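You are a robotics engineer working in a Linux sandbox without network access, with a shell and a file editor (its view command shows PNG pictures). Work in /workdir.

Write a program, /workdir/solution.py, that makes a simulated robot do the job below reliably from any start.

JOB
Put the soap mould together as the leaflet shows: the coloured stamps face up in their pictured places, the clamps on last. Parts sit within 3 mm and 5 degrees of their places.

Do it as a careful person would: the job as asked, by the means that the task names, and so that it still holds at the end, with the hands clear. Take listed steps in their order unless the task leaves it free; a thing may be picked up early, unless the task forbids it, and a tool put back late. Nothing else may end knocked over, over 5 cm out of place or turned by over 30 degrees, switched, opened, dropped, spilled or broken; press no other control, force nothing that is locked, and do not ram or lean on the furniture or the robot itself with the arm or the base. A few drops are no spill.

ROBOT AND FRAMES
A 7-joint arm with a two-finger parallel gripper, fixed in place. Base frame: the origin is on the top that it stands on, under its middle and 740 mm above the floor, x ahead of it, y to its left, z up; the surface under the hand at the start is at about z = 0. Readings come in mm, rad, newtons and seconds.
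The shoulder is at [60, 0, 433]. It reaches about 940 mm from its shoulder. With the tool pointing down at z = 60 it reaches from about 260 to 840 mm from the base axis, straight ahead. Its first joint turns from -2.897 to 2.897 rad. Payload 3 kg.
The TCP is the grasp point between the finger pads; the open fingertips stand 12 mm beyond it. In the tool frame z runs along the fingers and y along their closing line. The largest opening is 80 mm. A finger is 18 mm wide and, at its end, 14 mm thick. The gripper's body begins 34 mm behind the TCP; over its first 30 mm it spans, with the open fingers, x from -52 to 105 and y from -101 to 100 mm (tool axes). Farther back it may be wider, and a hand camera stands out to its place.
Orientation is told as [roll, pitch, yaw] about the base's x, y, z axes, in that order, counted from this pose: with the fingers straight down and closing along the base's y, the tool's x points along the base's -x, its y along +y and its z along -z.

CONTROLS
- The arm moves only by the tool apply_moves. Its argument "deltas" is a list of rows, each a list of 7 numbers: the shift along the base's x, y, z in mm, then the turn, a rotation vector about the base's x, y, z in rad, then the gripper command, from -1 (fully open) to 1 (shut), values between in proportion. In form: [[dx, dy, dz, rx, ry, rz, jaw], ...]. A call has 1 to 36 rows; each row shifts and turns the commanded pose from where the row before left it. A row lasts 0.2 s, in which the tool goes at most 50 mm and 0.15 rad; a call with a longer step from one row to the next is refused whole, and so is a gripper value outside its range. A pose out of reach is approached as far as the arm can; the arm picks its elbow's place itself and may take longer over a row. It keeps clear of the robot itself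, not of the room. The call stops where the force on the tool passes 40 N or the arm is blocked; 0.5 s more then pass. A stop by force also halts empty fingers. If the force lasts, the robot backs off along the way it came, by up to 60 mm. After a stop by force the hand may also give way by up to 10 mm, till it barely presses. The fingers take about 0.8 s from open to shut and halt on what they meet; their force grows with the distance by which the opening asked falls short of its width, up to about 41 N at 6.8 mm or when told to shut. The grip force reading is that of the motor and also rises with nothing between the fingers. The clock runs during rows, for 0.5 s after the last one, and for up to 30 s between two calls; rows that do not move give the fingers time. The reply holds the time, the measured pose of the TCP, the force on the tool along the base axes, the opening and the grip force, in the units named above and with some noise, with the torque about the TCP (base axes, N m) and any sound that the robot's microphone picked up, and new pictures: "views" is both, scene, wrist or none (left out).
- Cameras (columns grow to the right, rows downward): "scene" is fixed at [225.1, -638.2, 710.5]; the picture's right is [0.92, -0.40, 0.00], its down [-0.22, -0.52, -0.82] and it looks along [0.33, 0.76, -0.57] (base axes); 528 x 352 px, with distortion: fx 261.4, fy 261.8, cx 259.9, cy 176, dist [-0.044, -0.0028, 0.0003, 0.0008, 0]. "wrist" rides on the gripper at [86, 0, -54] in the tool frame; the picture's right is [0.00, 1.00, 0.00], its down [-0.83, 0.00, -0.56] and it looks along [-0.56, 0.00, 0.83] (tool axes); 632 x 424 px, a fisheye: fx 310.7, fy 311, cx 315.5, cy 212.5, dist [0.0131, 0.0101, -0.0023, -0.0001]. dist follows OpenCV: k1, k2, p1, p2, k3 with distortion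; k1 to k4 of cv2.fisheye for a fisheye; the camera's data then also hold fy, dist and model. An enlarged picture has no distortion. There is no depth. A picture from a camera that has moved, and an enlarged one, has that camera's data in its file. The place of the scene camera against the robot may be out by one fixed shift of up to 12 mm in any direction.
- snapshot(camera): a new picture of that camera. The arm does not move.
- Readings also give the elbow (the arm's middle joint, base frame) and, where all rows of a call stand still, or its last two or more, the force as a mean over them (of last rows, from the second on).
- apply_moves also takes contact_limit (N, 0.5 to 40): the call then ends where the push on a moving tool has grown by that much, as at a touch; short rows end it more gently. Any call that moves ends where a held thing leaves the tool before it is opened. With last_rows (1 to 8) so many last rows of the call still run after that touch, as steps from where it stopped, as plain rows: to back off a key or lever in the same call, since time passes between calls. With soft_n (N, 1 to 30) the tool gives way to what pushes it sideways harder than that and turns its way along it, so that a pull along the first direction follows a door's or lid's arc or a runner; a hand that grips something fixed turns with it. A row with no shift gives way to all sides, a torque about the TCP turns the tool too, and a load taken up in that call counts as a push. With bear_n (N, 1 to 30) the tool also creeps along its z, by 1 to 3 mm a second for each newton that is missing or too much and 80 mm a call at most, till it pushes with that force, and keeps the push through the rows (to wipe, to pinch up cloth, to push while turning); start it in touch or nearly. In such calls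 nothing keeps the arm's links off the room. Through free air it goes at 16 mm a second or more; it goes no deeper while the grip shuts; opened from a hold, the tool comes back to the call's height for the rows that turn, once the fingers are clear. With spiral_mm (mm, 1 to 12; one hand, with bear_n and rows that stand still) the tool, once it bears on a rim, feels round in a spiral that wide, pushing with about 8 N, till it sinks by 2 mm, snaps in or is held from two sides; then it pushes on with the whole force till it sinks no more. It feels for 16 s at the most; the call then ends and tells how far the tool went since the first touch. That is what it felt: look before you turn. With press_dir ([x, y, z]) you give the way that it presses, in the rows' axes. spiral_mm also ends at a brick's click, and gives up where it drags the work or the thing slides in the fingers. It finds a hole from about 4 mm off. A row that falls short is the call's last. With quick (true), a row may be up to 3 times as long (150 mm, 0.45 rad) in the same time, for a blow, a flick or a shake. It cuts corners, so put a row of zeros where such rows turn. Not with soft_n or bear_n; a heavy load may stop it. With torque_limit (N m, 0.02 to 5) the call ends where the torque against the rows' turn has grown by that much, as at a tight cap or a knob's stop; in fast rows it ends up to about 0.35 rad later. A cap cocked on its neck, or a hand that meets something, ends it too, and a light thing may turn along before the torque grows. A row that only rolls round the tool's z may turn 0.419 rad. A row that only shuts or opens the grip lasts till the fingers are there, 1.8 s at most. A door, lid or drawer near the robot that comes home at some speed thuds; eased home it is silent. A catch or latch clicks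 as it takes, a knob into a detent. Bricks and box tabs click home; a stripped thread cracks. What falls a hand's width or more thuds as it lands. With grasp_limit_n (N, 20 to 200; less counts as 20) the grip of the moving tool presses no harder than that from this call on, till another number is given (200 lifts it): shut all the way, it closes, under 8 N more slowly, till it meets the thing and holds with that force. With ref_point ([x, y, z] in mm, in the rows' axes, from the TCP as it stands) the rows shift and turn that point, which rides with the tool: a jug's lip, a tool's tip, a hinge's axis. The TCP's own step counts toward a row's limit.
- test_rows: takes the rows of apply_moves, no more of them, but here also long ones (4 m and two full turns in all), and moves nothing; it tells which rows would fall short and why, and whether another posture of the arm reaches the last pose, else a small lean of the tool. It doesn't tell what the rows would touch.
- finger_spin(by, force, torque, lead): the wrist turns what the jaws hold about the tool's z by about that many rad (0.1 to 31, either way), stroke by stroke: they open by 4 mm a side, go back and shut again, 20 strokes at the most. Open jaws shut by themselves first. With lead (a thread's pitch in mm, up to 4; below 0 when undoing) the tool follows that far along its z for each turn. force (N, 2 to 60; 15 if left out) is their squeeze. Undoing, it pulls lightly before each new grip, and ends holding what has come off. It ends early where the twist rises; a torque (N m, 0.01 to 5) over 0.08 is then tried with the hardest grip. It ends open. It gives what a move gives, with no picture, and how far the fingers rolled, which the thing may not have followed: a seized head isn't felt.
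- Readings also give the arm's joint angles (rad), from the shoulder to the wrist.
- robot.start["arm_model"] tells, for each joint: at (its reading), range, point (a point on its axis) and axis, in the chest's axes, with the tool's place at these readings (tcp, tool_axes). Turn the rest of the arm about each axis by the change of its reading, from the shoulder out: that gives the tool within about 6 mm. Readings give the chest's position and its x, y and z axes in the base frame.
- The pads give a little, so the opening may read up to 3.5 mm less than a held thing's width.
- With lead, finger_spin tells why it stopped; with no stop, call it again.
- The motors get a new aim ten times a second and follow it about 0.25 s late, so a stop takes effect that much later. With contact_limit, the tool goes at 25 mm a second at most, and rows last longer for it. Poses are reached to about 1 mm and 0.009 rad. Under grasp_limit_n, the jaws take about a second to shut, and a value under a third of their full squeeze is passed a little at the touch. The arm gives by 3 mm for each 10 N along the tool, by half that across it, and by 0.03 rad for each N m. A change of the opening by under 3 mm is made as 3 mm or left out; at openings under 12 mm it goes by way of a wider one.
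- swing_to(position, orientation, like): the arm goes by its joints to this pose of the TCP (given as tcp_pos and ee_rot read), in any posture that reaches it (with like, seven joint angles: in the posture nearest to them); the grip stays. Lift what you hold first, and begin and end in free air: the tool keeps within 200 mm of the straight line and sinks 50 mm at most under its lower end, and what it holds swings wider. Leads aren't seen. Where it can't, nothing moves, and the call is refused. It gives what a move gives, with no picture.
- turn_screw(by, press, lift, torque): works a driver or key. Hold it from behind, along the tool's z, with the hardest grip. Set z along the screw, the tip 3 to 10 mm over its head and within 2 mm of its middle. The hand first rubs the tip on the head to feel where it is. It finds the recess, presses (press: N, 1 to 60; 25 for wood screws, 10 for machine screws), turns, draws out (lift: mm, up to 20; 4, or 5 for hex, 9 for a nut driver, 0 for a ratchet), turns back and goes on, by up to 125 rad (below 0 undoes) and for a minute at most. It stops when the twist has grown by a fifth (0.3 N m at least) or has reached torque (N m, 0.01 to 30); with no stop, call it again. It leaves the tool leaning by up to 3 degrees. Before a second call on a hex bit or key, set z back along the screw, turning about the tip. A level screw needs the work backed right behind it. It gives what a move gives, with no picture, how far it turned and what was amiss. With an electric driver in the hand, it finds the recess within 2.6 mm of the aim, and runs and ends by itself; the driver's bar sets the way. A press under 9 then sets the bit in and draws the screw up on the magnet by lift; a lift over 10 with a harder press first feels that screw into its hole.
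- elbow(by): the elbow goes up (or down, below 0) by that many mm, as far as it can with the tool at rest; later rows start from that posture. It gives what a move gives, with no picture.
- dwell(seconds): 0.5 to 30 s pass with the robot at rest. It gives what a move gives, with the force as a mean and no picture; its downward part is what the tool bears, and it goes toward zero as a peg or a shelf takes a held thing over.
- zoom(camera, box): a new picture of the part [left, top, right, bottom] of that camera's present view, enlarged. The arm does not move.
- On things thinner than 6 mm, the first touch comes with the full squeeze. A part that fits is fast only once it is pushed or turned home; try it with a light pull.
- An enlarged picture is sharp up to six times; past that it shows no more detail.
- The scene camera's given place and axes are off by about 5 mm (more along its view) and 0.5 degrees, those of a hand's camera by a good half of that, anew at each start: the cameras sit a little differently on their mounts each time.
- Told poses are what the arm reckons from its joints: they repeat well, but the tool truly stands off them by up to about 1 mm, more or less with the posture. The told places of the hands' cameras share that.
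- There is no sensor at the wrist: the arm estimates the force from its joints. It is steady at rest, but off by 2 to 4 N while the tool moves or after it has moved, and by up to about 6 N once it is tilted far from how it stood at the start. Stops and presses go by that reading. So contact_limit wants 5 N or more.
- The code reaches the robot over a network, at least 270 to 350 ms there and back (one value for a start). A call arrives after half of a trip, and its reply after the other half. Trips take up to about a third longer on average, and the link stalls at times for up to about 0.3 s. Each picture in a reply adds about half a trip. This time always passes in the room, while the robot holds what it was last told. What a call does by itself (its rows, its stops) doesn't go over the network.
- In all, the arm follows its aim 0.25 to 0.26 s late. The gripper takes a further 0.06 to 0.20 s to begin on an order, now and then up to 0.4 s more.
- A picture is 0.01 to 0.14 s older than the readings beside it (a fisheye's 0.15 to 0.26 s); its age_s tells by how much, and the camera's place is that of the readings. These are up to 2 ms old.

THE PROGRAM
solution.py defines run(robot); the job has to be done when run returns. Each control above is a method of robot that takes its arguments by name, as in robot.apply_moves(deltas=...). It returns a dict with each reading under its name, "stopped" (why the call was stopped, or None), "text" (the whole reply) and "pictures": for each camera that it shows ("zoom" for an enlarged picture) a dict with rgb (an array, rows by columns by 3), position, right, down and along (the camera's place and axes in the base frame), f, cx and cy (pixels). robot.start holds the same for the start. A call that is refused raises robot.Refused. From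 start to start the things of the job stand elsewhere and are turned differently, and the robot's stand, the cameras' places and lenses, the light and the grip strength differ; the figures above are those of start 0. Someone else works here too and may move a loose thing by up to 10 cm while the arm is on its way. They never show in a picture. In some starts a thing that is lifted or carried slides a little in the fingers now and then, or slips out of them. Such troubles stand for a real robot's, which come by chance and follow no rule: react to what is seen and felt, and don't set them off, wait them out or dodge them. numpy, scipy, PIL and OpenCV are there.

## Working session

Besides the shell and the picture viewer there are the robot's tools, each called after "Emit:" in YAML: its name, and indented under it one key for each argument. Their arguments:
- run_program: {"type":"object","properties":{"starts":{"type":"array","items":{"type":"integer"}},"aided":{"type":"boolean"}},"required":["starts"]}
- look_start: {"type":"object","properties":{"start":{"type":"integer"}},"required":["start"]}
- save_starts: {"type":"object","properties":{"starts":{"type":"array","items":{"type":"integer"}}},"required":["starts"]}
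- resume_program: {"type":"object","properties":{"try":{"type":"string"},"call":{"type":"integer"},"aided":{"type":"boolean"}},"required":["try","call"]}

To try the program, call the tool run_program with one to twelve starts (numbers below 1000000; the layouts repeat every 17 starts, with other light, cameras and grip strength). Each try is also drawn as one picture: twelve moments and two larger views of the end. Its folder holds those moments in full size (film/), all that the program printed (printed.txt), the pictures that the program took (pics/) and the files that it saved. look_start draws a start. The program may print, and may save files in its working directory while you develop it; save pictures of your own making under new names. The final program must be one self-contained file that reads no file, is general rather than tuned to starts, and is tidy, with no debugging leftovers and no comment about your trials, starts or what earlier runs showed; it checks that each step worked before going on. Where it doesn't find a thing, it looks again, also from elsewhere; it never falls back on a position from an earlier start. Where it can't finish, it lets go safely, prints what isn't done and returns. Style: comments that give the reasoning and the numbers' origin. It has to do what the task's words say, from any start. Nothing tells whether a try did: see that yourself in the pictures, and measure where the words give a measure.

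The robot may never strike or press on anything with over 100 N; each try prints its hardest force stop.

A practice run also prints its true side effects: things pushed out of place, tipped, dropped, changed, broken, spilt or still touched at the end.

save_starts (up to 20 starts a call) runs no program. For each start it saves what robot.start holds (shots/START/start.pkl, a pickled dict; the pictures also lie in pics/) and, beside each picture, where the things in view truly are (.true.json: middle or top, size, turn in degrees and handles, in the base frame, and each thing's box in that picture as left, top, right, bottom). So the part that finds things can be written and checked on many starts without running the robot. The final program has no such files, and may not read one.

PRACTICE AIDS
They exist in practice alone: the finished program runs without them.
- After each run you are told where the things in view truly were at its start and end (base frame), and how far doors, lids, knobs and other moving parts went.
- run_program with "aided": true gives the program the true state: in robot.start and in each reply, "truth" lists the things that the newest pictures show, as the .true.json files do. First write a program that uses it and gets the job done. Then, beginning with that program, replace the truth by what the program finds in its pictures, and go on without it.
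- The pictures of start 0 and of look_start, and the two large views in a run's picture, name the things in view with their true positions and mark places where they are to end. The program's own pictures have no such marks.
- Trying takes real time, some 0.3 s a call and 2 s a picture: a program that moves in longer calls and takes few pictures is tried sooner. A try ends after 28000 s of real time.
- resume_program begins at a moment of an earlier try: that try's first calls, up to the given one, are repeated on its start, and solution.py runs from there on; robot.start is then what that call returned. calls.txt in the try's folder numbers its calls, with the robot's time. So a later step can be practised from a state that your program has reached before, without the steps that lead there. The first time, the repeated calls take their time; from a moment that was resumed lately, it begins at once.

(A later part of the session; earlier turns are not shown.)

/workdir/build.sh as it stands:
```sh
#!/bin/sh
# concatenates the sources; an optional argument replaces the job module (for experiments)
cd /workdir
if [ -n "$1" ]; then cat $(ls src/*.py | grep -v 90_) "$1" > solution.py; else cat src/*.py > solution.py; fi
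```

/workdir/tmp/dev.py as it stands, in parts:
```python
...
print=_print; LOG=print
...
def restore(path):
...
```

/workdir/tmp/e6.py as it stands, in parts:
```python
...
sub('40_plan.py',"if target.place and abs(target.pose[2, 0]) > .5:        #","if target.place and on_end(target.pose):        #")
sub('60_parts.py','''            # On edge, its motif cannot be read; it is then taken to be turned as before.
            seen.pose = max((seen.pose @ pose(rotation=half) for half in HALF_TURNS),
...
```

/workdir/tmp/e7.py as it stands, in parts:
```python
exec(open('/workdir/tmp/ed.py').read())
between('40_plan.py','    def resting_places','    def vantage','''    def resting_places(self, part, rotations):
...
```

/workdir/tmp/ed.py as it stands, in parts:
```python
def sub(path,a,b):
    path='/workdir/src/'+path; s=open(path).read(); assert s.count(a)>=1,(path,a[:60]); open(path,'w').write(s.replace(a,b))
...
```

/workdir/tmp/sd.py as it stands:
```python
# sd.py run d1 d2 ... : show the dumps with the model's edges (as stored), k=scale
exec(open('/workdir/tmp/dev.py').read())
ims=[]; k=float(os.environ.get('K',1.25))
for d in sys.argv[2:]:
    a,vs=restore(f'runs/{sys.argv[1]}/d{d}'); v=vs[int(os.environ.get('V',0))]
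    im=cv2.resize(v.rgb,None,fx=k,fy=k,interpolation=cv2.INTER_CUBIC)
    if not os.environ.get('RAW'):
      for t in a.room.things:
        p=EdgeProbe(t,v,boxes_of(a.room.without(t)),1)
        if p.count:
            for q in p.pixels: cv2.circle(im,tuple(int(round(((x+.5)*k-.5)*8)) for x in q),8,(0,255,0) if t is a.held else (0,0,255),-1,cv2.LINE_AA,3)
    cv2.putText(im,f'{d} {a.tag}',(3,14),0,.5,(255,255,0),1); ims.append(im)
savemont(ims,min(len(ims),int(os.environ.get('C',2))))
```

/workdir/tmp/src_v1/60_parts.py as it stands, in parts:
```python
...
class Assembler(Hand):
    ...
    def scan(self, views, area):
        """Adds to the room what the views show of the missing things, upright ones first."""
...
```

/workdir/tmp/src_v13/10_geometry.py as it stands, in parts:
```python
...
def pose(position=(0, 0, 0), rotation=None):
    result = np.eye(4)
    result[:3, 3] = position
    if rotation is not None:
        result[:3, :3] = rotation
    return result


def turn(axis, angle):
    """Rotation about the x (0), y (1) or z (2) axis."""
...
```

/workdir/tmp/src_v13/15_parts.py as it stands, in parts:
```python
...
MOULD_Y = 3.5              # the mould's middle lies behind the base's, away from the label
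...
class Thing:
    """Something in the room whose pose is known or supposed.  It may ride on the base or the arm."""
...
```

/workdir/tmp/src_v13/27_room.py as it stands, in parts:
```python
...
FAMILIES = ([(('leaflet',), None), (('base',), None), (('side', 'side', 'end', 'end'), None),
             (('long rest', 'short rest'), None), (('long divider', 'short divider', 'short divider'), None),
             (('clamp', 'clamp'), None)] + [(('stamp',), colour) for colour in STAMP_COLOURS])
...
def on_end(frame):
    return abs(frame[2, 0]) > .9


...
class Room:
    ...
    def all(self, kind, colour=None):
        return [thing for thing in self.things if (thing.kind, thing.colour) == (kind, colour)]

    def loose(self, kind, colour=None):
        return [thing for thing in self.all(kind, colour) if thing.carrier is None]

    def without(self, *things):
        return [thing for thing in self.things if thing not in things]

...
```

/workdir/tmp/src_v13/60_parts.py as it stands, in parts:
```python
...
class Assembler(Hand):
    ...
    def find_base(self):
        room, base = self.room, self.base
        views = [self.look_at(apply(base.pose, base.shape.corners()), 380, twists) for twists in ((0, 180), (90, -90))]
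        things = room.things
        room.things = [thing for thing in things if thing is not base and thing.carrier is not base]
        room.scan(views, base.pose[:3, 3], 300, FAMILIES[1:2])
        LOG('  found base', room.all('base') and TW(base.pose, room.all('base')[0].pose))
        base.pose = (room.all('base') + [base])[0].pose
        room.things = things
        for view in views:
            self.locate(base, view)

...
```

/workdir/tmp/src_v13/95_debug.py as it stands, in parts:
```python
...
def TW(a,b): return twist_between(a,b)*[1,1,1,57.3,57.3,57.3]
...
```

```bash
cd /workdir; grep -v "true-est" runs/060_start1030/log.txt | cut -c1-160 | head -75; echo; awk '/^end/{f=1} f' runs/061_start156/log.txt | grep -v "true-est\|width" | cut -c1-150 | head -40
```

```text
  locate 0.57 0 0 [ 0.1  0.2 -0.7 -0.1 -0.  -0.1]
[m2][m3][m4][m5][m6]  locate 0.47 -6 0 [-0.2 -0.1  0.7  0.1  0.1  0. ]
[d1]  sight side 0.41 8.2 [ 0.  -4.2  0.4  8.1  0.1 -0. ]
  sight side 0.72 0.7 
  sight end 0.58 0.3 
  sight end 0.67 0.6 
  sight long divider 0.18 0.4 
  sight short divider 0.13 17.8 [ 0.   0.4 16.3  0.5 -1.  -0.1]
  right side [55.  0. 19.] 20
[d2]  near 0.38 [ 0.4  0.3 -0.2 -0.1  0.1 -0. ]
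  near 0.38 [ 0.4  0.8  0.2  0.8  0.5 -0.1]
!! looking the mould over: the side is not under the hand
side t=1792
[m7][m8][m9][m10][m11]  locate 0.53 -6 0 [ 0.5 -0.  -0.8 -0.1 -0.2  0.1]
[m12][m13][m14][m15][m16]  locate 0.42 -6 0 [0. 0. 0. 0. 0. 0.]
  found base [ -0.5   7.1   3.7  -0.1  -0.2 179.9]
[m17][m18][m19][m20][m21]  locate 0.42 -6 0 [0. 0. 0. 0. 0. 0.]
[m22][m23][m24][m25][m26]  locate 0.42 -6 0 [0. 0. 0. 0. 0. 0.]
!! side: the base is not where it was
[m27][m28][m29][m30][m31]  locate 0.42 -6 0 [0. 0. 0. 0. 0. 0.]
  found base [   0.4    7.1   -2.    -0.    -0.3 -179.6]
[m32][m33][m34][m35][m36]  locate 0.50 -6 0 [ 0.9  0.5 -1.2 -0.4  0.2 -0.4]
[m37][m38][m39][m40][m41]  locate 0.53 -6 0 [-0.3 -0.4  0.1  0.  -0.  -0. ]
!! side: the base is not where it was
[m42][m43][m44][m45][m46]  locate 0.50 -6 0 [ 0.5 -0.2 -0.6 -0.  -0.2  0.1]
[m47][m48][m49][m50][m51]  locate 0.42 -6 0 [0. 0. 0. 0. 0. 0.]
  found base [  -1.2    6.9    1.5    0.1    0.1 -179.9]
[m52][m53][m54][m55][m56]  locate 0.42 -6 0 [0. 0. 0. 0. 0. 0.]
[m57][m58][m59][m60][m61]  locate 0.42 -6 0 [0. 0. 0. 0. 0. 0.]
!! side: the base is not where it was
[m62][m63][m64][m65][m66]  locate 0.42 -6 0 [0. 0. 0. 0. 0. 0.]
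  found base [  -0.2    6.9    0.4    0.5   -0.4 -179.8]
[m67][m68][m69][m70][m71]  locate 0.49 -6 0 [ 0.5  0.2 -1.5 -0.3 -0.1 -0.3]
[m72][m73][m74][m75][m76]  locate 0.52 -6 0 [-0.  -0.   0.1 -0.   0.  -0.1]
!! side: the base is not where it was
[m77][m78][m79][m80][m81]  locate 0.53 -6 0 [ 0.6 -0.3 -0.6 -0.  -0.2  0. ]
[m82][m83][m84][m85][m86]  locate 0.42 -6 0 [0. 0. 0. 0. 0. 0.]
  found base [ -1.    0.5   1.4   0.1  -0.3 180. ]
[m87][m88][m89][m90][m91]  locate 0.42 -6 0 [0. 0. 0. 0. 0. 0.]
[m92][m93][m94][m95][m96]  locate 0.42 -6 0 [0. 0. 0. 0. 0. 0.]
!! side: the base is not where it was
[m97][m98][m99][m100][m101]  locate 0.43 -6 0 [-0.6 -6.5 -0.9  0.3 -0.  -0. ]
[m102][m103][m104][m105][m106]  locate 0.42 -6 0 [0. 0. 0. 0. 0. 0.]
  found base [ 0.1  0.1  3.6 -0.2  0.2  0.1]
[m107][m108][m109][m110][m111]  locate 0.42 -6 0 [0. 0. 0. 0. 0. 0.]
[m112][m113][m114][m115][m116]  locate 0.44 -6 0 [ 0.  -0.1 -3.8  0.1 -0.3 -0.1]
!! side: the base is not where it was
[m117][m118][m119][m120][m121]  locate 0.42 -6 0 [0. 0. 0. 0. 0. 0.]
  found base [   0.6    7.2    1.8    0.1   -0.6 -179.5]
[m122][m123][m124][m125][m126]  locate 0.52 -6 0 [ 0.5  0.3 -1.3 -0.4 -0.1 -0.4]
[m127]  locate 0.56 0 0 [ 0.1  0.   0.1  0.  -0.  -0.1]
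!! side: the base is not where it was
[m128][m129][m130][m131][m132]  locate 0.53 -6 0 [ 0.6 -0.2 -0.7 -0.  -0.2  0. ]
[m133][m134][m135][m136][m137]  locate 0.42 -6 0 [0. 0. 0. 0. 0. 0.]
  found base [  -1.2    7.1    1.7   -0.1    0.2 -179.9]
[m138][m139][m140][m141][m142]  locate 0.42 -6 0 [0. 0. 0. 0. 0. 0.]
[m143][m144][m145][m146][m147]  locate 0.42 -6 0 [0. 0. 0. 0. 0. 0.]
!! side: the base is not where it was
[m148][m149][m150][m151][m152]  locate 0.42 -6 0 [0. 0. 0. 0. 0. 0.]
  found base [   0.     7.2    0.2    0.    -0.4 -179.8]
[m153][m154][m155][m156][m157]  locate 0.49 -6 0 [ 0.6  0.5 -1.6 -0.3  0.1 -0.4]
[m158][m159][m160][m161][m162]  locate 0.52 -6 0 [ 0.  -0.4  0.2  0.   0.  -0. ]
!! side: the base is not where it was
[m163][m164][m165][m166][m167]  locate 0.53 -6 0 [ 0.4 -0.2 -0.6 -0.  -0.2  0.1]
[m168][m169][m170][m171][m172]  locate 0.42 -6 0 [0. 0. 0. 0. 0. 0.]
  found base [  -1.     7.4    2.1   -0.1    0.  -179.9]
[m173][m174][m175][m176][m177]  locate 0.42 -6 0 [0. 0. 0. 0. 0. 0.]
[m178][m179][m180][m181][m182]  locate 0.42 -6 0 [0. 0. 0. 0. 0. 0.]
!! side: the base is not where it was
[m183][m184][m185][m186][m187]  locate 0.42 -6 0 [0. 0. 0. 0. 0. 0.]
  found base [  -0.1    7.    -0.4    0.    -0.4 -179.7]
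[m188][m189][m190][m191][m192]  locate 0.52 -6 0 [ 0.6  0.2 -1.1 -0.3  0.1 -0.5]
[m193][m194][m195][m196][m197]  locate 0.53 -6 0 [ 0.   0.1  0.1 -0.  -0.   0.2]
!! side: the base is not where it was
[m198][m199][m200][m201][m202]  locate 0.53 -6 0 [ 0.6 -0.7 -0.6 -0.  -0.2 -0.1]

end t=966
[d2][d3]  inspect 0.72 [ 548.  -124.9    6.2] up [-0.  1.  0.] [-0.1  0.8  0.9  0.1 -0.2 -0.2]
  plan 13.2 aside [ 7.  10.9  0. ] lean 30 bite 10
[d4]  near 0.82 [ 0.2  0.  -0.2  0.1  0.   0.2]
  refused 7 [-0.2  0.4  0.   2.3 -0.1  1.  -3.2] [-0.1  0.4 -0.   2.3 -0.   1.5 -0. ] [ 472.9 -107.2  174.8] [375.  -28.4 216.7]
[d5]  held 0.78 [-0.9 -0.7 -0.1  0.1  0.2 -0.1]
[m3]  locate 0.58 0 0 [ 1.7 -0.5 -0.5  0.  -0.3  0.1]
[d6]  held 0.80 [-0.2  0.4  0.2  0.1 -0.   0. ]
[m4]  try (0.8, 0, 0) above 21.1/inf beside 0.6 [-21.1  -0.1   0.5   0.3  -0.   -0. ] None [-3.4, -0.4, -5.1]
[d7]  held 0.79 [ 0.2 -0.4 -0.   0.1 -0.  -0.1]
[m5]  try (0.8, 0, 0) above 6.0/10.2 beside 0.3 [-5.9  0.1 -0.1  0.  -0.2 -0. ] None [-2.2, 0.9, -5.2]
[d8]  held 0.78 [0.  0.3 0.  0.  0.1 0. ]
[m6]  try (0.8, 0, 0) above 0.3/4.5 beside 0.3 [-0.2 -0.   0.1  0.  -0.2  0. ] None [-3.6, 0.8, -7.2]
[d9]  inspect 0.53 [433.5 -35.6  84.6] up [-1. -0.  0.] [ 0.2  0.3  0.2  0.5 -0.2 -0.3]
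  plan 6.2 aside [-3.   0.  17.9] lean 60 bite 20
[d10]  near 0.86 [-0.5 -0.2 -0.3 -0.4  0.2  0.1]
[d11]  held 0.93 [ 0.5  0.3  0.4 -0.2 -0.1 -0.2]
[d12]  inspect 0.63 [ 441.7 -267.    23.3] up [0. 0. 1.] [ 0.2 -0.4  0.3  0.1 -0.5  0. ]
  plan 1.2 seat [ 1.   0.  16.4] lean 9 bite 20
[d13]  near 0.77 [-0.5  0.2 -0.4 -0.5  0.3  0. ]
  SOUND None 1157.8
  STOP the held thing left the tool; the commanded pose is now the measured one [ 457.4 -221.6  175.1]
!! end: the end slipped out
[d14][d15]  inspect 0.62 [ 459.3 -221.7   23.7] up [ 0. -0.  1.] [ 0.4  0.  -0.3 -0.2 -0.  -0. ]
  plan 2.1 seat [21.   0.  16.4] lean 10 bite 20
[d16]  near 0.80 [-0.2  0.4 -0.8 -0.1  0.1  0. ]
[d17]  held 0.80 [-0.2  0.9  0.3  0.2 -0.2 -0.3]
[m7]  locate 0.76 0 0 [-0.   0.7  0.2  0.1  0.1 -0.1]
[d18]  held 0.76 [-0.3 -0.2  0.1 -0.1 -0.1  0.1]
[m8]  try (0.8, 0, 0) above 52.8/inf beside 0.8 [-0.5 -0.2 52.4 -0.1 -0.3  0.2] None [-1.8, -1.4, -0.9]
[d19]  held 0.81 [-0.5 -0.   0.1 -0.   0.1  0. ]
[m9]  try (0.8, 0, 0) above 38.6/42.2 beside 0.6 [-0.3 -0.2 38.5  0.  -0.  -0.2] None [0.1, -0.5, -4.6]
[d20]  held 0.77 [ 0.6  0.  -0.2  0.   0.4  0. ]
[m10]  try (0.8, 0, 0) above 5.8/10.0 beside 0.5 [-0.1 -0.1  5.3  0.2  0.3 -0.3] None [-1.0, -1.4, -3.4]
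[d21][m11]  sight end 0.85 0.5 
[m12]  locate 0.75 0 0 [ 0.1 -0.2 -0.1 -0.1  0.1 -0. ]
[m13]  locate 0.71 0 0 [-0.2 -0.6 -0.4  0.1 -0.1  0.1]
[d22]  sight pink stamp 0.86 0.6 
  sight orange stamp 0.79 0.5 
  sight yellow stamp 0.82 0.6 
```

```bash
cd /workdir && python3 tmp/sd.py 060_start1030 1 2
```

```text
(no output)
```

View /workdir/tmp/a.png

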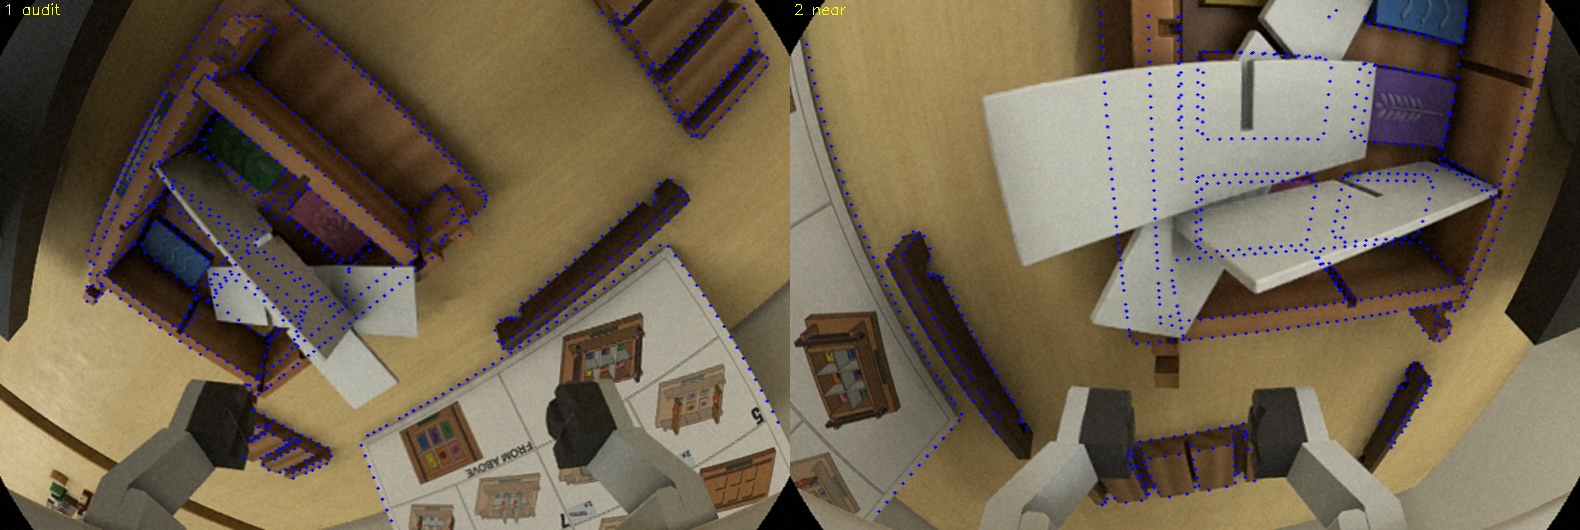

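```bash
cd /workdir; cat > tmp/e8.py <<'EOF'
exec(open('/workdir/tmp/ed.py').read())
sub('60_parts.py','''        base.pose = (room.all('base') + [base])[0].pose
''','''        found = (room.all('base') + [base])[0].pose
        # If its label is hidden, the base may seem turned about the mould's middle; a push does not turn it so far.
        base.pose = found if found[:3, 0] @ base.pose[:3, 0] > 0 else found @ pose((0, 2 * MOULD_Y, 0), turn(2, math.pi))
''')
EOF
python3 tmp/e8.py; cat > tmp/t17.py <<'EOF'
exec(open('/workdir/tmp/dev.py').read())
for run,ds,kind,dprev in (('055_start1030',(141,142,143),'short divider',140),('055_start1030',(115,),'long divider',114),('061_start156',(9,),'end',8)):
    p,_=restore(f'runs/{run}/d{dprev}'); old=[t for t in p.room.things if t.carrier is p.arm or t is p.held][0].pose
    for d in ds:
        a,vs=restore(f'runs/{run}/d{d}')
        a.room.things=a.room.without(*[t for t in a.room.loose(kind) if on_end(t.pose)])
        a.room.forgotten=[Thing(kind,old,None,True)]
        a.room.scan(vs,old[:3,3],430,[f for f in FAMILIES if kind in f[0]][:1],focus=90)
        print(run,d,[(t.name,t.pose[:3,3],round(t.score,2),TW(old,t.pose)) for t in a.room.loose(kind) if on_end(t.pose)])
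EOF
python3 tmp/t17.py
```

```text
055_start1030 141 [('short divider', array([ 400.15, -182.06,   84.04]), np.float64(0.6), array([-1.2 , -6.22, -0.36, -0.22,  0.22, -5.01]))]
055_start1030 142 [('short divider', array([ 399.99, -181.91,   83.51]), np.float64(0.73), array([-1.72, -6.38, -0.21, -0.13,  0.15, -5.09]))]
055_start1030 143 [('short divider', array([ 400.51, -182.24,   84.07]), np.float64(0.66), array([-1.16, -5.86, -0.54, -0.28,  0.12, -5.13]))]
055_start1030 115 [('long divider', array([352.84, 440.68,  92.25]), np.float64(0.64), array([-1.51, -0.2 , -1.  , -0.29, -0.1 ,  0.12]))]
061_start156 9 [('end', array([433.54, -35.51,  84.64]), np.float64(0.51), array([ 0.38,  0.73,  0.21,  0.59,  0.09, -0.2 ]))]
```

```bash
cd /workdir && cp src/* tmp/src_v13/ && ./build.sh tmp/inj.py && python3 -c "
import ast;ast.parse(open('solution.py').read());print([(n,n%17) for n in (1040,1042,1044,1046,1047,1048,1050,1052)])"
```

```text
[(1040, 3), (1042, 5), (1044, 7), (1046, 9), (1047, 10), (1048, 11), (1050, 13), (1052, 15)]
```

Emit:
run_program:
  starts: [1040,1042,1044,1046,1047,1048,1050,1052]
  aided: true

```text
start 1040: the program ran to its end; ended at 2022 s after 872 calls; force stops 0; side effects: none; picture: runs/062_start1040/film.png
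truly, at the start (base frame, mm): pink soap stamp middle [257.0, -184.0, 6.0], turned -4.0 degrees; orange soap stamp middle [175.0, 43.0, 6.0], turned 176.0 degrees; yellow soap stamp middle [177.0, -99.0, 6.0], turned 85.0 degrees; green soap stamp middle [371.0, -175.0, 6.0], turned -42.0 degrees; purple soap stamp middle [581.0, 16.0, 6.0], turned 99.0 degrees; blue soap stamp middle [270.0, -64.0, 6.0], turned -78.0 degrees; dark mould clamp middle [-6.0, 369.0, 14.0], turned -1.0 degrees; dark mould clamp middle [248.0, 567.0, 20.0], turned -90.0 degrees; long divider middle [296.0, 567.0, 29.0], turned -90.0 degrees; mould side middle [344.0, 566.0, 33.0], turned -90.0 degrees; mould side middle [392.0, 566.0, 33.0], turned 90.0 degrees; short divider middle [350.0, -35.0, 29.0], turned -90.0 degrees; short divider middle [392.0, -35.0, 29.0], turned -90.0 degrees; mould end middle [454.0, 236.0, 23.0], turned -69.0 degrees; mould end middle [549.0, -125.0, 6.0], turned -2.0 degrees; slotted rest middle [413.0, -35.0, 10.0], turned -90.0 degrees
truly, at the end (base frame, mm): pink soap stamp middle [313.0, 302.0, 26.0], turned 88.0 degrees; orange soap stamp middle [311.0, 246.0, 26.0], turned -92.0 degrees; yellow soap stamp middle [309.0, 190.0, 26.0], turned -92.0 degrees; green soap stamp middle [237.0, 305.0, 26.0], turned -92.0 degrees; purple soap stamp middle [235.0, 249.0, 26.0], turned -92.0 degrees; blue soap stamp middle [234.0, 193.0, 26.0], turned 88.0 degrees; dark mould clamp middle [277.0, 357.0, 62.0], turned -2.0 degrees; dark mould clamp middle [269.0, 139.0, 62.0], turned -2.0 degrees; long divider middle [273.0, 247.0, 47.0], turned -92.0 degrees; mould side middle [193.0, 251.0, 43.0], turned -92.0 degrees; mould side middle [353.0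, 245.0, 43.0], turned 88.0 degrees; short divider middle [272.0, 220.0, 47.0], turned -2.0 degrees; short divider middle [273.0, 276.0, 47.0], turned -2.0 degrees; mould end middle [276.0, 336.0, 47.0], turned 178.0 degrees; mould end middle [269.0, 160.0, 47.0], turned 178.0 degrees; soap mould base middle [270.0, 248.0, 12.0], turned -92.0 degrees
making room: the end slipped out
orange stamp: the orange stamp slipped out
orange stamp: the orange stamp is not under the hand
orange stamp: the orange stamp is not where it was
orange stamp: the orange stamp slipped out
yellow stamp: the yellow stamp is not under the hand
side: the side slipped out
clamp: the clamp slipped out
OK

start 1042: the program ran to its end; ended at 1340 s after 610 calls; force stops 0; side effects: none; picture: runs/062_start1042/film.png
truly, at the start (base frame, mm): pink soap stamp middle [265.0, -424.0, 6.0], turned 17.0 degrees; orange soap stamp middle [238.0, -209.0, 6.0], turned 148.0 degrees; yellow soap stamp middle [173.0, -264.0, 6.0], turned -128.0 degrees; green soap stamp middle [19.0, -277.0, 6.0], turned -66.0 degrees; purple soap stamp middle [199.0, -74.0, 6.0], turned -129.0 degrees; blue soap stamp middle [158.0, -132.0, 6.0], turned -112.0 degrees; dark mould clamp middle [467.0, 374.0, 14.0], turned 94.0 degrees; dark mould clamp middle [527.0, -164.0, 14.0], turned -118.0 degrees; long divider middle [666.0, 191.0, 29.0], turned -108.0 degrees; mould side middle [712.0, 176.0, 33.0], turned -108.0 degrees; mould side middle [757.0, 162.0, 33.0], turned 72.0 degrees; short divider middle [294.0, -272.0, 29.0], turned -135.0 degrees; short divider middle [323.0, -302.0, 29.0], turned -135.0 degrees; mould end middle [353.0, -332.0, 29.0], turned -135.0 degrees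; mould end middle [465.0, -466.0, 23.0], turned -155.0 degrees; soap mould base middle [413.0, 11.0, 12.0], turned -135.0 degrees
truly, at the end (base frame, mm): pink soap stamp middle [482.0, 21.0, 26.0], turned 45.0 degrees; orange soap stamp middle [442.0, -19.0, 26.0], turned -135.0 degrees; yellow soap stamp middle [402.0, -58.0, 26.0], turned -135.0 degrees; green soap stamp middle [428.0, 75.0, 26.0], turned -135.0 degrees; purple soap stamp middle [388.0, 35.0, 26.0], turned -135.0 degrees; blue soap stamp middle [349.0, -4.0, 26.0], turned -135.0 degrees; dark mould clamp middle [492.0, 85.0, 62.0], turned 135.0 degrees; dark mould clamp middle [338.0, -69.0, 62.0], turned 135.0 degrees; long divider middle [415.0, 8.0, 47.0], turned -135.0 degrees; mould side middle [358.0, 65.0, 43.0], turned -135.0 degrees; mould side middle [472.0, -48.0, 43.0], turned 45.0 degrees; short divider middle [395.0, -11.0, 47.0], turned -45.0 degrees; short divider middle [435.0, 29.0, 47.0], turned -45.0 degrees; mould end middle [353.0, -53.0, 47.0], turned -45.0 degrees; mould end middle [477.0, 71.0, 47.0], turned 135.0 degrees; soap mould base middle [413.0, 11.0, 12.0], turned -135.0 degrees
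blue stamp: the blue stamp is not under the hand
blue stamp: the blue stamp slipped out
blue stamp: the blue stamp slipped out
blue stamp: the clamp slipped out
long divider: the long divider slipped out
OK

start 1044: the program ran to its end; ended at 1664 s after 743 calls; force stops 0; side effects: none; picture: runs/062_start1044/film.png
truly, at the start (base frame, mm): pink soap stamp middle [479.0, -84.0, 6.0], turned -18.0 degrees; orange soap stamp middle [212.0, -21.0, 6.0], turned -129.0 degrees; yellow soap stamp middle [68.0, -163.0, 6.0], turned -56.0 degrees; green soap stamp middle [230.0, -346.0, 6.0], turned -6.0 degrees; purple soap stamp middle [558.0, -51.0, 6.0], turned 59.0 degrees; blue soap stamp middle [181.0, -71.0, 6.0], turned -134.0 degrees; dark mould clamp middle [440.0, 329.0, 14.0], turned 57.0 degrees; dark mould clamp middle [654.0, 281.0, 20.0], turned -150.0 degrees; long divider middle [678.0, 239.0, 29.0], turned -150.0 degrees; mould side middle [702.0, 198.0, 33.0], turned -150.0 degrees; mould side middle [725.0, 156.0, 33.0], turned 30.0 degrees; short divider middle [307.0, -169.0, 29.0], turned -132.0 degrees; short divider middle [338.0, -197.0, 29.0], turned -132.0 degrees; mould end middle [369.0, -226.0, 29.0], turned -132.0 degrees; mould end middle [481.0, -351.0, 23.0], turned -14.0 degrees; slotted rest middle [353.0, -211.0, 10.0], turned -132.0 degrees
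truly, at the end (base frame, mm): pink soap stamp middle [482.0, 93.0, 26.0], turned -135.0 degrees; orange soap stamp middle [442.0, 52.0, 26.0], turned 45.0 degrees; yellow soap stamp middle [403.0, 13.0, 26.0], turned -135.0 degrees; green soap stamp middle [428.0, 146.0, 26.0], turned -135.0 degrees; purple soap stamp middle [389.0, 106.0, 26.0], turned -135.0 degrees; blue soap stamp middle [349.0, 67.0, 26.0], turned 45.0 degrees; dark mould clamp middle [493.0, 157.0, 62.0], turned 135.0 degrees; dark mould clamp middle [338.0, 2.0, 62.0], turned -45.0 degrees; long divider middle [415.0, 79.0, 47.0], turned 45.0 degrees; mould side middle [359.0, 136.0, 43.0], turned -135.0 degrees; mould side middle [472.0, 23.0, 43.0], turned 45.0 degrees; short divider middle [435.0, 99.0, 47.0], turned -45.0 degrees; short divider middle [395.0, 60.0, 47.0], turned -45.0 degrees; mould end middle [478.0, 142.0, 47.0], turned 135.0 degrees; mould end middle [353.0, 18.0, 47.0], turned -45.0 degrees; soap mould base middle [413.0, 82.0, 12.0], turned -135.0 degrees
orange stamp: the orange stamp slipped out
orange stamp: the orange stamp slipped out
end: the end slipped out
long divider: the long divider slipped out
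short divider: the short divider slipped out
OK

start 1046: the program ran to its end; ended at 1747 s after 781 calls; force stops 0; side effects: none; picture: runs/062_start1046/film.png
truly, at the start (base frame, mm): pink soap stamp middle [238.0, -127.0, 6.0], turned -153.0 degrees; orange soap stamp middle [263.0, 12.0, 6.0], turned -167.0 degrees; yellow soap stamp middle [527.0, -283.0, 6.0], turned -101.0 degrees; green soap stamp middle [188.0, -187.0, 6.0], turned -82.0 degrees; purple soap stamp middle [350.0, -39.0, 6.0], turned -132.0 degrees; blue soap stamp middle [492.0, -161.0, 6.0], turned 37.0 degrees; dark mould clamp middle [588.0, 461.0, 14.0], turned -137.0 degrees; dark mould clamp middle [689.0, 270.0, 20.0], turned -110.0 degrees; long divider middle [734.0, 254.0, 29.0], turned -110.0 degrees; mould side middle [779.0, 237.0, 33.0], turned -110.0 degrees; mould side middle [824.0, 220.0, 33.0], turned 70.0 degrees; short divider middle [329.0, -166.0, 29.0], turned -135.0 degrees; short divider middle [359.0, -196.0, 29.0], turned -135.0 degrees; mould end middle [584.0, 2.0, 23.0], turned 68.0 degrees; mould end middle [418.0, -255.0, 29.0], turned -135.0 degrees; soap mould base middle [449.0, 117.0, 12.0], turned -135.0 degrees
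truly, at the end (base frame, mm): pink soap stamp middle [518.0, 127.0, 26.0], turned 45.0 degrees; orange soap stamp middle [478.0, 88.0, 26.0], turned 45.0 degrees; yellow soap stamp middle [438.0, 49.0, 26.0], turned -135.0 degrees; green soap stamp middle [464.0, 181.0, 26.0], turned -135.0 degrees; purple soap stamp middle [424.0, 142.0, 26.0], turned -135.0 degrees; blue soap stamp middle [385.0, 102.0, 26.0], turned -135.0 degrees; dark mould clamp middle [528.0, 192.0, 62.0], turned 135.0 degrees; dark mould clamp middle [373.0, 38.0, 62.0], turned -45.0 degrees; long divider middle [451.0, 115.0, 47.0], turned -135.0 degrees; mould side middle [394.0, 171.0, 43.0], turned -135.0 degrees; mould side middle [508.0, 58.0, 43.0], turned 45.0 degrees; short divider middle [431.0, 95.0, 47.0], turned -45.0 degrees; short divider middle [470.0, 135.0, 47.0], turned 135.0 degrees; mould end middle [513.0, 177.0, 47.0], turned 135.0 degrees; mould end middle [388.0, 53.0, 47.0], turned -45.0 degrees; soap mould base middle [449.0, 117.0, 12.0], turned -135.0 degrees
pink stamp: the pink stamp slipped out
orange stamp: the orange stamp slipped out
yellow stamp: the end slipped out
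side: the side slipped out
short divider: the short divider slipped out
clamp: the clamp slipped out
OK

start 1047: the program ran to its end; ended at 2012 s after 848 calls; force stops 0; side effects: none; picture: runs/062_start1047/film.png
truly, at the start (base frame, mm): pink soap stamp middle [320.0, -188.0, 6.0], turned -108.0 degrees; orange soap stamp middle [198.0, -108.0, 6.0], turned -82.0 degrees; yellow soap stamp middle [500.0, -347.0, 6.0], turned 164.0 degrees; green soap stamp middle [110.0, -261.0, 6.0], turned -54.0 degrees; purple soap stamp middle [440.0, 223.0, 6.0], turned 76.0 degrees; blue soap stamp middle [213.0, -222.0, 6.0], turned -86.0 degrees; dark mould clamp middle [123.0, 445.0, 14.0], turned -87.0 degrees; dark mould clamp middle [509.0, 267.0, 14.0], turned 95.0 degrees; long divider middle [353.0, 441.0, 29.0], turned -84.0 degrees; mould side middle [400.0, 447.0, 33.0], turned -84.0 degrees; mould side middle [448.0, 452.0, 33.0], turned 96.0 degrees; short divider middle [406.0, -182.0, 29.0], turned -90.0 degrees; short divider middle [448.0, -182.0, 29.0], turned -90.0 degrees; mould end middle [314.0, -399.0, 23.0], turned 143.0 degrees; mould end middle [472.0, 18.0, 23.0], turned -62.0 degrees; leaflet middle [653.0, 131.0, 133.0], turned -90.0 degrees
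truly, at the end (base frame, mm): pink soap stamp middle [326.0, 156.0, 26.0], turned 90.0 degrees; orange soap stamp middle [326.0, 100.0, 26.0], turned -90.0 degrees; yellow soap stamp middle [326.0, 44.0, 26.0], turned -90.0 degrees; green soap stamp middle [250.0, 156.0, 26.0], turned -90.0 degrees; purple soap stamp middle [250.0, 100.0, 26.0], turned -90.0 degrees; blue soap stamp middle [250.0, 44.0, 26.0], turned -90.0 degrees; dark mould clamp middle [288.0, 209.0, 62.0], turned -180.0 degrees; dark mould clamp middle [288.0, -9.0, 62.0], turned 0.0 degrees; long divider middle [288.0, 100.0, 47.0], turned -90.0 degrees; mould side middle [208.0, 100.0, 43.0], turned -90.0 degrees; mould side middle [368.0, 100.0, 43.0], turned 90.0 degrees; short divider middle [287.0, 72.0, 47.0], turned -180.0 degrees; short divider middle [287.0, 128.0, 47.0], turned 0.0 degrees; mould end middle [287.0, 12.0, 47.0], turned 0.0 degrees; mould end middle [288.0, 188.0, 47.0], turned 180.0 degrees; soap mould base middle [285.0, 100.0, 12.0], turned -90.0 degrees
side: the side slipped out
side: the side is not where it was
side: no clear way
side: the long rest is not where it was
end: the end slipped out
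end: the end slipped out
long divider: the long divider slipped out
clamp: the clamp slipped out
OK

start 1048: the program ran to its end; ended at 2278 s after 917 calls; force stops 0; side effects: none; picture: runs/062_start1048/film.png
truly, at the start (base frame, mm): pink soap stamp middle [485.0, 54.0, 6.0], turned 113.0 degrees; orange soap stamp middle [295.0, -251.0, 6.0], turned 169.0 degrees; yellow soap stamp middle [631.0, -50.0, 6.0], turned 84.0 degrees; green soap stamp middle [219.0, -191.0, 6.0], turned -73.0 degrees; purple soap stamp middle [267.0, -24.0, 6.0], turned -57.0 degrees; blue soap stamp middle [454.0, -224.0, 6.0], turned -138.0 degrees; dark mould clamp middle [184.0, 524.0, 14.0], turned 64.0 degrees; dark mould clamp middle [351.0, 526.0, 20.0], turned -77.0 degrees; long divider middle [398.0, 537.0, 29.0], turned -77.0 degrees; mould side middle [444.0, 548.0, 33.0], turned -77.0 degrees; mould side middle [491.0, 559.0, 33.0], turned 103.0 degrees; short divider middle [412.0, -91.0, 29.0], turned -89.0 degrees; short divider middle [454.0, -91.0, 29.0], turned -89.0 degrees; mould end middle [496.0, -91.0, 29.0], turned -89.0 degrees; mould end middle [538.0, -90.0, 29.0], turned -89.0 degrees; slotted rest middle [398.0, 537.0, 10.0], turned -77.0 degrees
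truly, at the end (base frame, mm): pink soap stamp middle [326.0, 256.0, 26.0], turned 90.0 degrees; orange soap stamp middle [326.0, 200.0, 26.0], turned -90.0 degrees; yellow soap stamp middle [326.0, 144.0, 26.0], turned -90.0 degrees; green soap stamp middle [250.0, 256.0, 26.0], turned -90.0 degrees; purple soap stamp middle [250.0, 200.0, 26.0], turned -90.0 degrees; blue soap stamp middle [250.0, 144.0, 26.0], turned -90.0 degrees; dark mould clamp middle [288.0, 309.0, 62.0], turned -180.0 degrees; dark mould clamp middle [287.0, 91.0, 62.0], turned 0.0 degrees; long divider middle [288.0, 200.0, 47.0], turned 90.0 degrees; mould side middle [208.0, 200.0, 43.0], turned -90.0 degrees; mould side middle [368.0, 200.0, 43.0], turned 90.0 degrees; short divider middle [288.0, 172.0, 47.0], turned -180.0 degrees; short divider middle [288.0, 228.0, 47.0], turned 0.0 degrees; mould end middle [288.0, 112.0, 47.0], turned 0.0 degrees; mould end middle [287.0, 288.0, 47.0], turned -180.0 degrees; soap mould base middle [284.0, 200.0, 12.0], turned -90.0 degrees
yellow stamp: the end slipped out
side: the side slipped out
long divider: the long divider slipped out
long divider: the clamp slipped out
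clamp: the clamp has slid too far in the fingers
clamp: the clamp has slid too far in the fingers
clamp: the clamp is not where it was
clamp: the clamp is not where it was
clamp: the clamp is not where it was
clamp: the clamp is not where it was
clamp: the clamp has turned in the fingers
clamp: the clamp is not where it was
clamp: the short rest is not where it was
clamp: the clamp is not where it was
clamp: the clamp is not where it was
OK

start 1050: the program ran to its end; ended at 1770 s after 707 calls; force stops 1, the hardest at 40 N; side effects: none; picture: runs/062_start1050/film.png
truly, at the start (base frame, mm): pink soap stamp middle [261.0, -51.0, 6.0], turned 9.0 degrees; orange soap stamp middle [358.0, -139.0, 6.0], turned -129.0 degrees; yellow soap stamp middle [495.0, -343.0, 6.0], turned 38.0 degrees; green soap stamp middle [97.0, -300.0, 6.0], turned 79.0 degrees; purple soap stamp middle [388.0, -334.0, 6.0], turned -55.0 degrees; blue soap stamp middle [113.0, -197.0, 6.0], turned 14.0 degrees; dark mould clamp middle [696.0, 100.0, 14.0], turned -65.0 degrees; dark mould clamp middle [750.0, -337.0, 14.0], turned -170.0 degrees; long divider middle [903.0, -147.0, 29.0], turned 165.0 degrees; mould side middle [890.0, -193.0, 33.0], turned 165.0 degrees; mould side middle [878.0, -240.0, 33.0], turned -15.0 degrees; short divider middle [252.0, -243.0, 29.0], turned 178.0 degrees; short divider middle [250.0, -285.0, 29.0], turned 178.0 degrees; mould end middle [249.0, -327.0, 29.0], turned 178.0 degrees; mould end middle [208.0, -494.0, 23.0], turned -137.0 degrees; slotted rest middle [249.0, -306.0, 10.0], turned 178.0 degrees
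truly, at the end (base frame, mm): pink soap stamp middle [606.0, -176.0, 26.0], turned 0.0 degrees; yellow soap stamp middle [494.0, -176.0, 26.0], turned 180.0 degrees; green soap stamp middle [606.0, -100.0, 26.0], turned 180.0 degrees; purple soap stamp middle [550.0, -100.0, 26.0], turned 180.0 degrees; blue soap stamp middle [494.0, -100.0, 26.0], turned 0.0 degrees; dark mould clamp middle [59.0, -465.0, 6.0], turned 90.0 degrees; long divider middle [562.0, 134.0, 2.0], turned -165.0 degrees; mould side middle [550.0, -218.0, 43.0], turned 0.0 degrees; mould side middle [550.0, -58.0, 43.0], turned 180.0 degrees; short divider middle [252.0, -243.0, 29.0], turned 178.0 degrees; short divider middle [250.0, -285.0, 29.0], turned 178.0 degrees; mould end middle [462.0, -138.0, 47.0], turned -90.0 degrees; mould end middle [638.0, -139.0, 47.0], turned 90.0 degrees; soap mould base middle [550.0, -135.0, 12.0], turned 180.0 degrees
pink stamp: the pink stamp slipped out
side: the side slipped out
long divider: the long divider slipped out
long divider: the clamp slipped out
long divider: the long divider cannot be reached
long divider: the long divider cannot be reached
long divider: the long divider cannot be reached
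long divider: the long divider cannot be reached
Not done: long divider, short divider, short divider, clamp, clamp

start 1052: the program ran to its end; ended at 1743 s after 796 calls; force stops 0; side effects: none; picture: runs/062_start1052/film.png
truly, at the start (base frame, mm): pink soap stamp middle [487.0, -234.0, 6.0], turned -176.0 degrees; orange soap stamp middle [183.0, -43.0, 6.0], turned -120.0 degrees; yellow soap stamp middle [217.0, -142.0, 6.0], turned -91.0 degrees; green soap stamp middle [152.0, -221.0, 6.0], turned -122.0 degrees; purple soap stamp middle [345.0, -215.0, 6.0], turned 161.0 degrees; blue soap stamp middle [318.0, -77.0, 6.0], turned -68.0 degrees; dark mould clamp middle [168.0, 394.0, 14.0], turned -165.0 degrees; dark mould clamp middle [496.0, 537.0, 14.0], turned 101.0 degrees; long divider middle [313.0, 552.0, 29.0], turned -105.0 degrees; mould side middle [360.0, 540.0, 33.0], turned -105.0 degrees; mould side middle [406.0, 528.0, 33.0], turned 75.0 degrees; short divider middle [411.0, -61.0, 29.0], turned -92.0 degrees; short divider middle [453.0, -63.0, 29.0], turned -92.0 degrees; mould end middle [438.0, 176.0, 23.0], turned -84.0 degrees; mould end middle [506.0, 135.0, 23.0], turned -97.0 degrees; slotted rest middle [474.0, -64.0, 10.0], turned -92.0 degrees
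truly, at the end (base frame, mm): pink soap stamp middle [326.0, 256.0, 26.0], turned -90.0 degrees; orange soap stamp middle [326.0, 200.0, 26.0], turned -90.0 degrees; yellow soap stamp middle [326.0, 144.0, 26.0], turned -90.0 degrees; green soap stamp middle [250.0, 256.0, 26.0], turned -90.0 degrees; purple soap stamp middle [250.0, 200.0, 26.0], turned -90.0 degrees; blue soap stamp middle [250.0, 144.0, 26.0], turned -90.0 degrees; dark mould clamp middle [287.0, 91.0, 62.0], turned 0.0 degrees; dark mould clamp middle [288.0, 310.0, 62.0], turned -180.0 degrees; long divider middle [287.0, 200.0, 47.0], turned -90.0 degrees; mould side middle [368.0, 200.0, 43.0], turned 90.0 degrees; mould side middle [208.0, 200.0, 43.0], turned -90.0 degrees; short divider middle [287.0, 228.0, 47.0], turned 0.0 degrees; short divider middle [287.0, 172.0, 47.0], turned -180.0 degrees; mould end middle [288.0, 288.0, 47.0], turned 180.0 degrees; mould end middle [287.0, 112.0, 47.0], turned 0.0 degrees; soap mould base middle [284.0, 200.0, 12.0], turned -90.0 degrees
orange stamp: the orange stamp slipped out
side: the side slipped out
side: the side does not go in
side: the side does not go in
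side: the side does not go in
OK
```

```bash
cd /workdir; awk '/^long divider/{f=1} f' runs/062_start1050/log.txt | grep -v "true-est\|width\|  held" | cut -c1-150 | head -60
```

```text
long divider t=1113
[d92]  inspect 0.65 [ 902.1 -147.2   28.8] up [-0. -0.  1.] [-0.8 -0.7 -1.3  0.1 -0.   0. ]
  plan 4.0 aside [ 3.   0.  17.9] lean 30 bite 20
[d93]  near 0.86 [-0.6 -0.7  0.3 -0.1  0.  -0. ]
  INJECT long divider [ 898.8 -145.6  155.7]
  SOUND None 1148.9
!! long divider: the long divider slipped out
[d94][d95]  inspect 0.73 [ 858.1 -149.8   23.1] up [-0.  1.  0.] [-0.5  1.3  0.6 -1.   0.1 -0.7]
  plan 7.1 aside [-22.1  13.2   0. ] lean 19 bite 3.2
[d96]  near 0.86 [ 1.5 -1.3 -1.   0.4 -0.2  0.5]
[d98]  inspect 0.80 [510.3 120.1   2. ] up [-0.  1.  0.] [ 0.2 -0.   0.3 -0.6  0.4 -0.1]
[d99]  inspect 0.74 [696.4 100.   14.1] up [-0.  0.  1.] [ -0.2  -0.9  -0.2  -0.2  -0.3 180. ]
  borrow clamp 1.9 [-21.    0.    7.4] [  60. -465.   14.]
[d100]  near 0.81 [ 0.7  0.5 -0.2 -0.  -0.1 -0.1]
  INJECT clamp [696.   99.7 110.5]
  SOUND None 1274.0
!! long divider: the clamp slipped out
[d101][d102]  inspect 0.80 [510.5 120.1   2. ] up [-0.  1. -0.] [-1.   2.5  1.8  0.6  0.4 -0.7]
  shove long divider [538.5  18.9  13.5] [528.4  55.5  13.5] [ 0.  0. -1.]
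  pushed [-10.4  36.6   0.8] [0.9, -0.5, -0.5] None
[d103]  inspect 0.74 [502.8 147.6   2. ] up [-0.  1. -0.] [-1.4 -0.   0.1 -0.   0.3  0.1]
  shove long divider [531.2  46.6  13.5] [520.9  83.1  13.5] [ 0.  0. -1.]
  pushed [-10.1  37.    0.5] [0.0, -1.3, -0.6] None
[d104]  inspect 0.77 [494.7 175.5   2. ] up [ 0.  1. -0.] [-1.4 -0.  -0.4 -0.   0.5  0.1]
  shove long divider [524.1  74.7  13.5] [513.5 111.2  13.5] [ 0.  0. -1.]
  pushed [-10.   36.8   0.5] [1.1, -0.6, -2.1] None
[d105]  inspect 0.52 [487.4 203.5   2. ] up [0. 1. 0.] [-1.2  0.   0.2 -0.1  0.4 -0. ]
  shove long divider [527.6 215.6  13.5] [491.2 204.7  13.5] [ 0.  0. -1.]
  pushed [-36.9 -11.3   0.5] [2.4, -0.9, -1.1] None
[d106]  inspect 0.67 [459.9 195.1   2.2] up [-0.  1.  0.] [-0.   0.2  1.8 -0.   0.2 -0.2]
  shove long divider [500.1 207.3  13.5] [463.7 196.3  13.5] [ 0.  0. -1.]
  pushed [-35.8 -11.    1. ] [0.2, -1.5, -0.3] None
[d107]  inspect 0.60 [433.5 187.2   2.8] up [-0.  1. -0.] [ 0.2  0.6  1.9  1.4 -0.  -0.1]
  plan 5.9 aside [-11.   12.2   0. ] lean 10 bite 3.2
[d108]  near 0.81 [ 0.  -0.3 -1.1 -1.1  0.1  0.4]
[d110]  inspect 0.56 [508.1 119.9   2. ] up [0. 1. 0.] [-1.2 -0.   0.1 -0.2 -0.1  0.1]
  shove long divider [406.6  92.9  13.5] [443.4 102.7  13.5] [ 0.  0. -1.]
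  pushed [36.6  9.8  1.1] [-0.2, 0.3, -0.9] None
[d111]  inspect 0.69 [534.7 127.    2. ] up [0. 1. 0.] [-2.4  0.   0.  -0.9  0.   0.1]
[d112]  inspect 0.58 [705.  104.7   6.3] up [-0.  1. -0.] [-0.1 -0.1  0.5  0.4  0.  -0.2]
  borrow clamp 3.1 [-21.    9.4   0. ] [  60. -465.    6.]
[d113]  near 0.79 [-0.1  0.1 -0.9 -0.  -0.1  0.1]
  STOP stopped in row 1: the force on the tool passed its limit at 40 N (the readings are from af [  59.6 -442.6   13.6]
[d115]  inspect 0.67 [534.8 127.1   2.4] up [0. 1. 0.] [ 0.6  0.5  0.  -0.3  0.2 -0.1]
  shove long divider [433.4 100.1  13.5] [470.1 109.8  13.5] [ 0.  0. -1.]
  pushed [36.4  9.8 -0.2] [0.4, -1.1, -0.5] None
[d116]  inspect 0.72 [561.2 134.    2. ] up [0. 1. 0.] [-2.5 -0.4  0.2 -1.3  0.3  0.2]
!! long divider: the long divider cannot be reached
[d117]  inspect 0.67 [561.  133.9   2. ] up [-0.  1.  0.] [-0.2  0.  -0.   1.4 -0.1 -0.3]
!! long divider: the long divider cannot be reached
[d118]  inspect 0.67 [561.2 133.9   2.1] up [0. 1. 0.] [ 0.2  0.1  0.1 -0.2  0.   0.2]
!! long divider: the long divider cannot be reached
[d119]  inspect 0.71 [561.4 134.1   2. ] up [0. 1. 0.] [ 0.2 -0.  -0.1  0.1  0.  -0.1]
!! long divider: the long divider cannot be reached
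!! Not done: long divider, short divider, short divider, clamp, clamp
```

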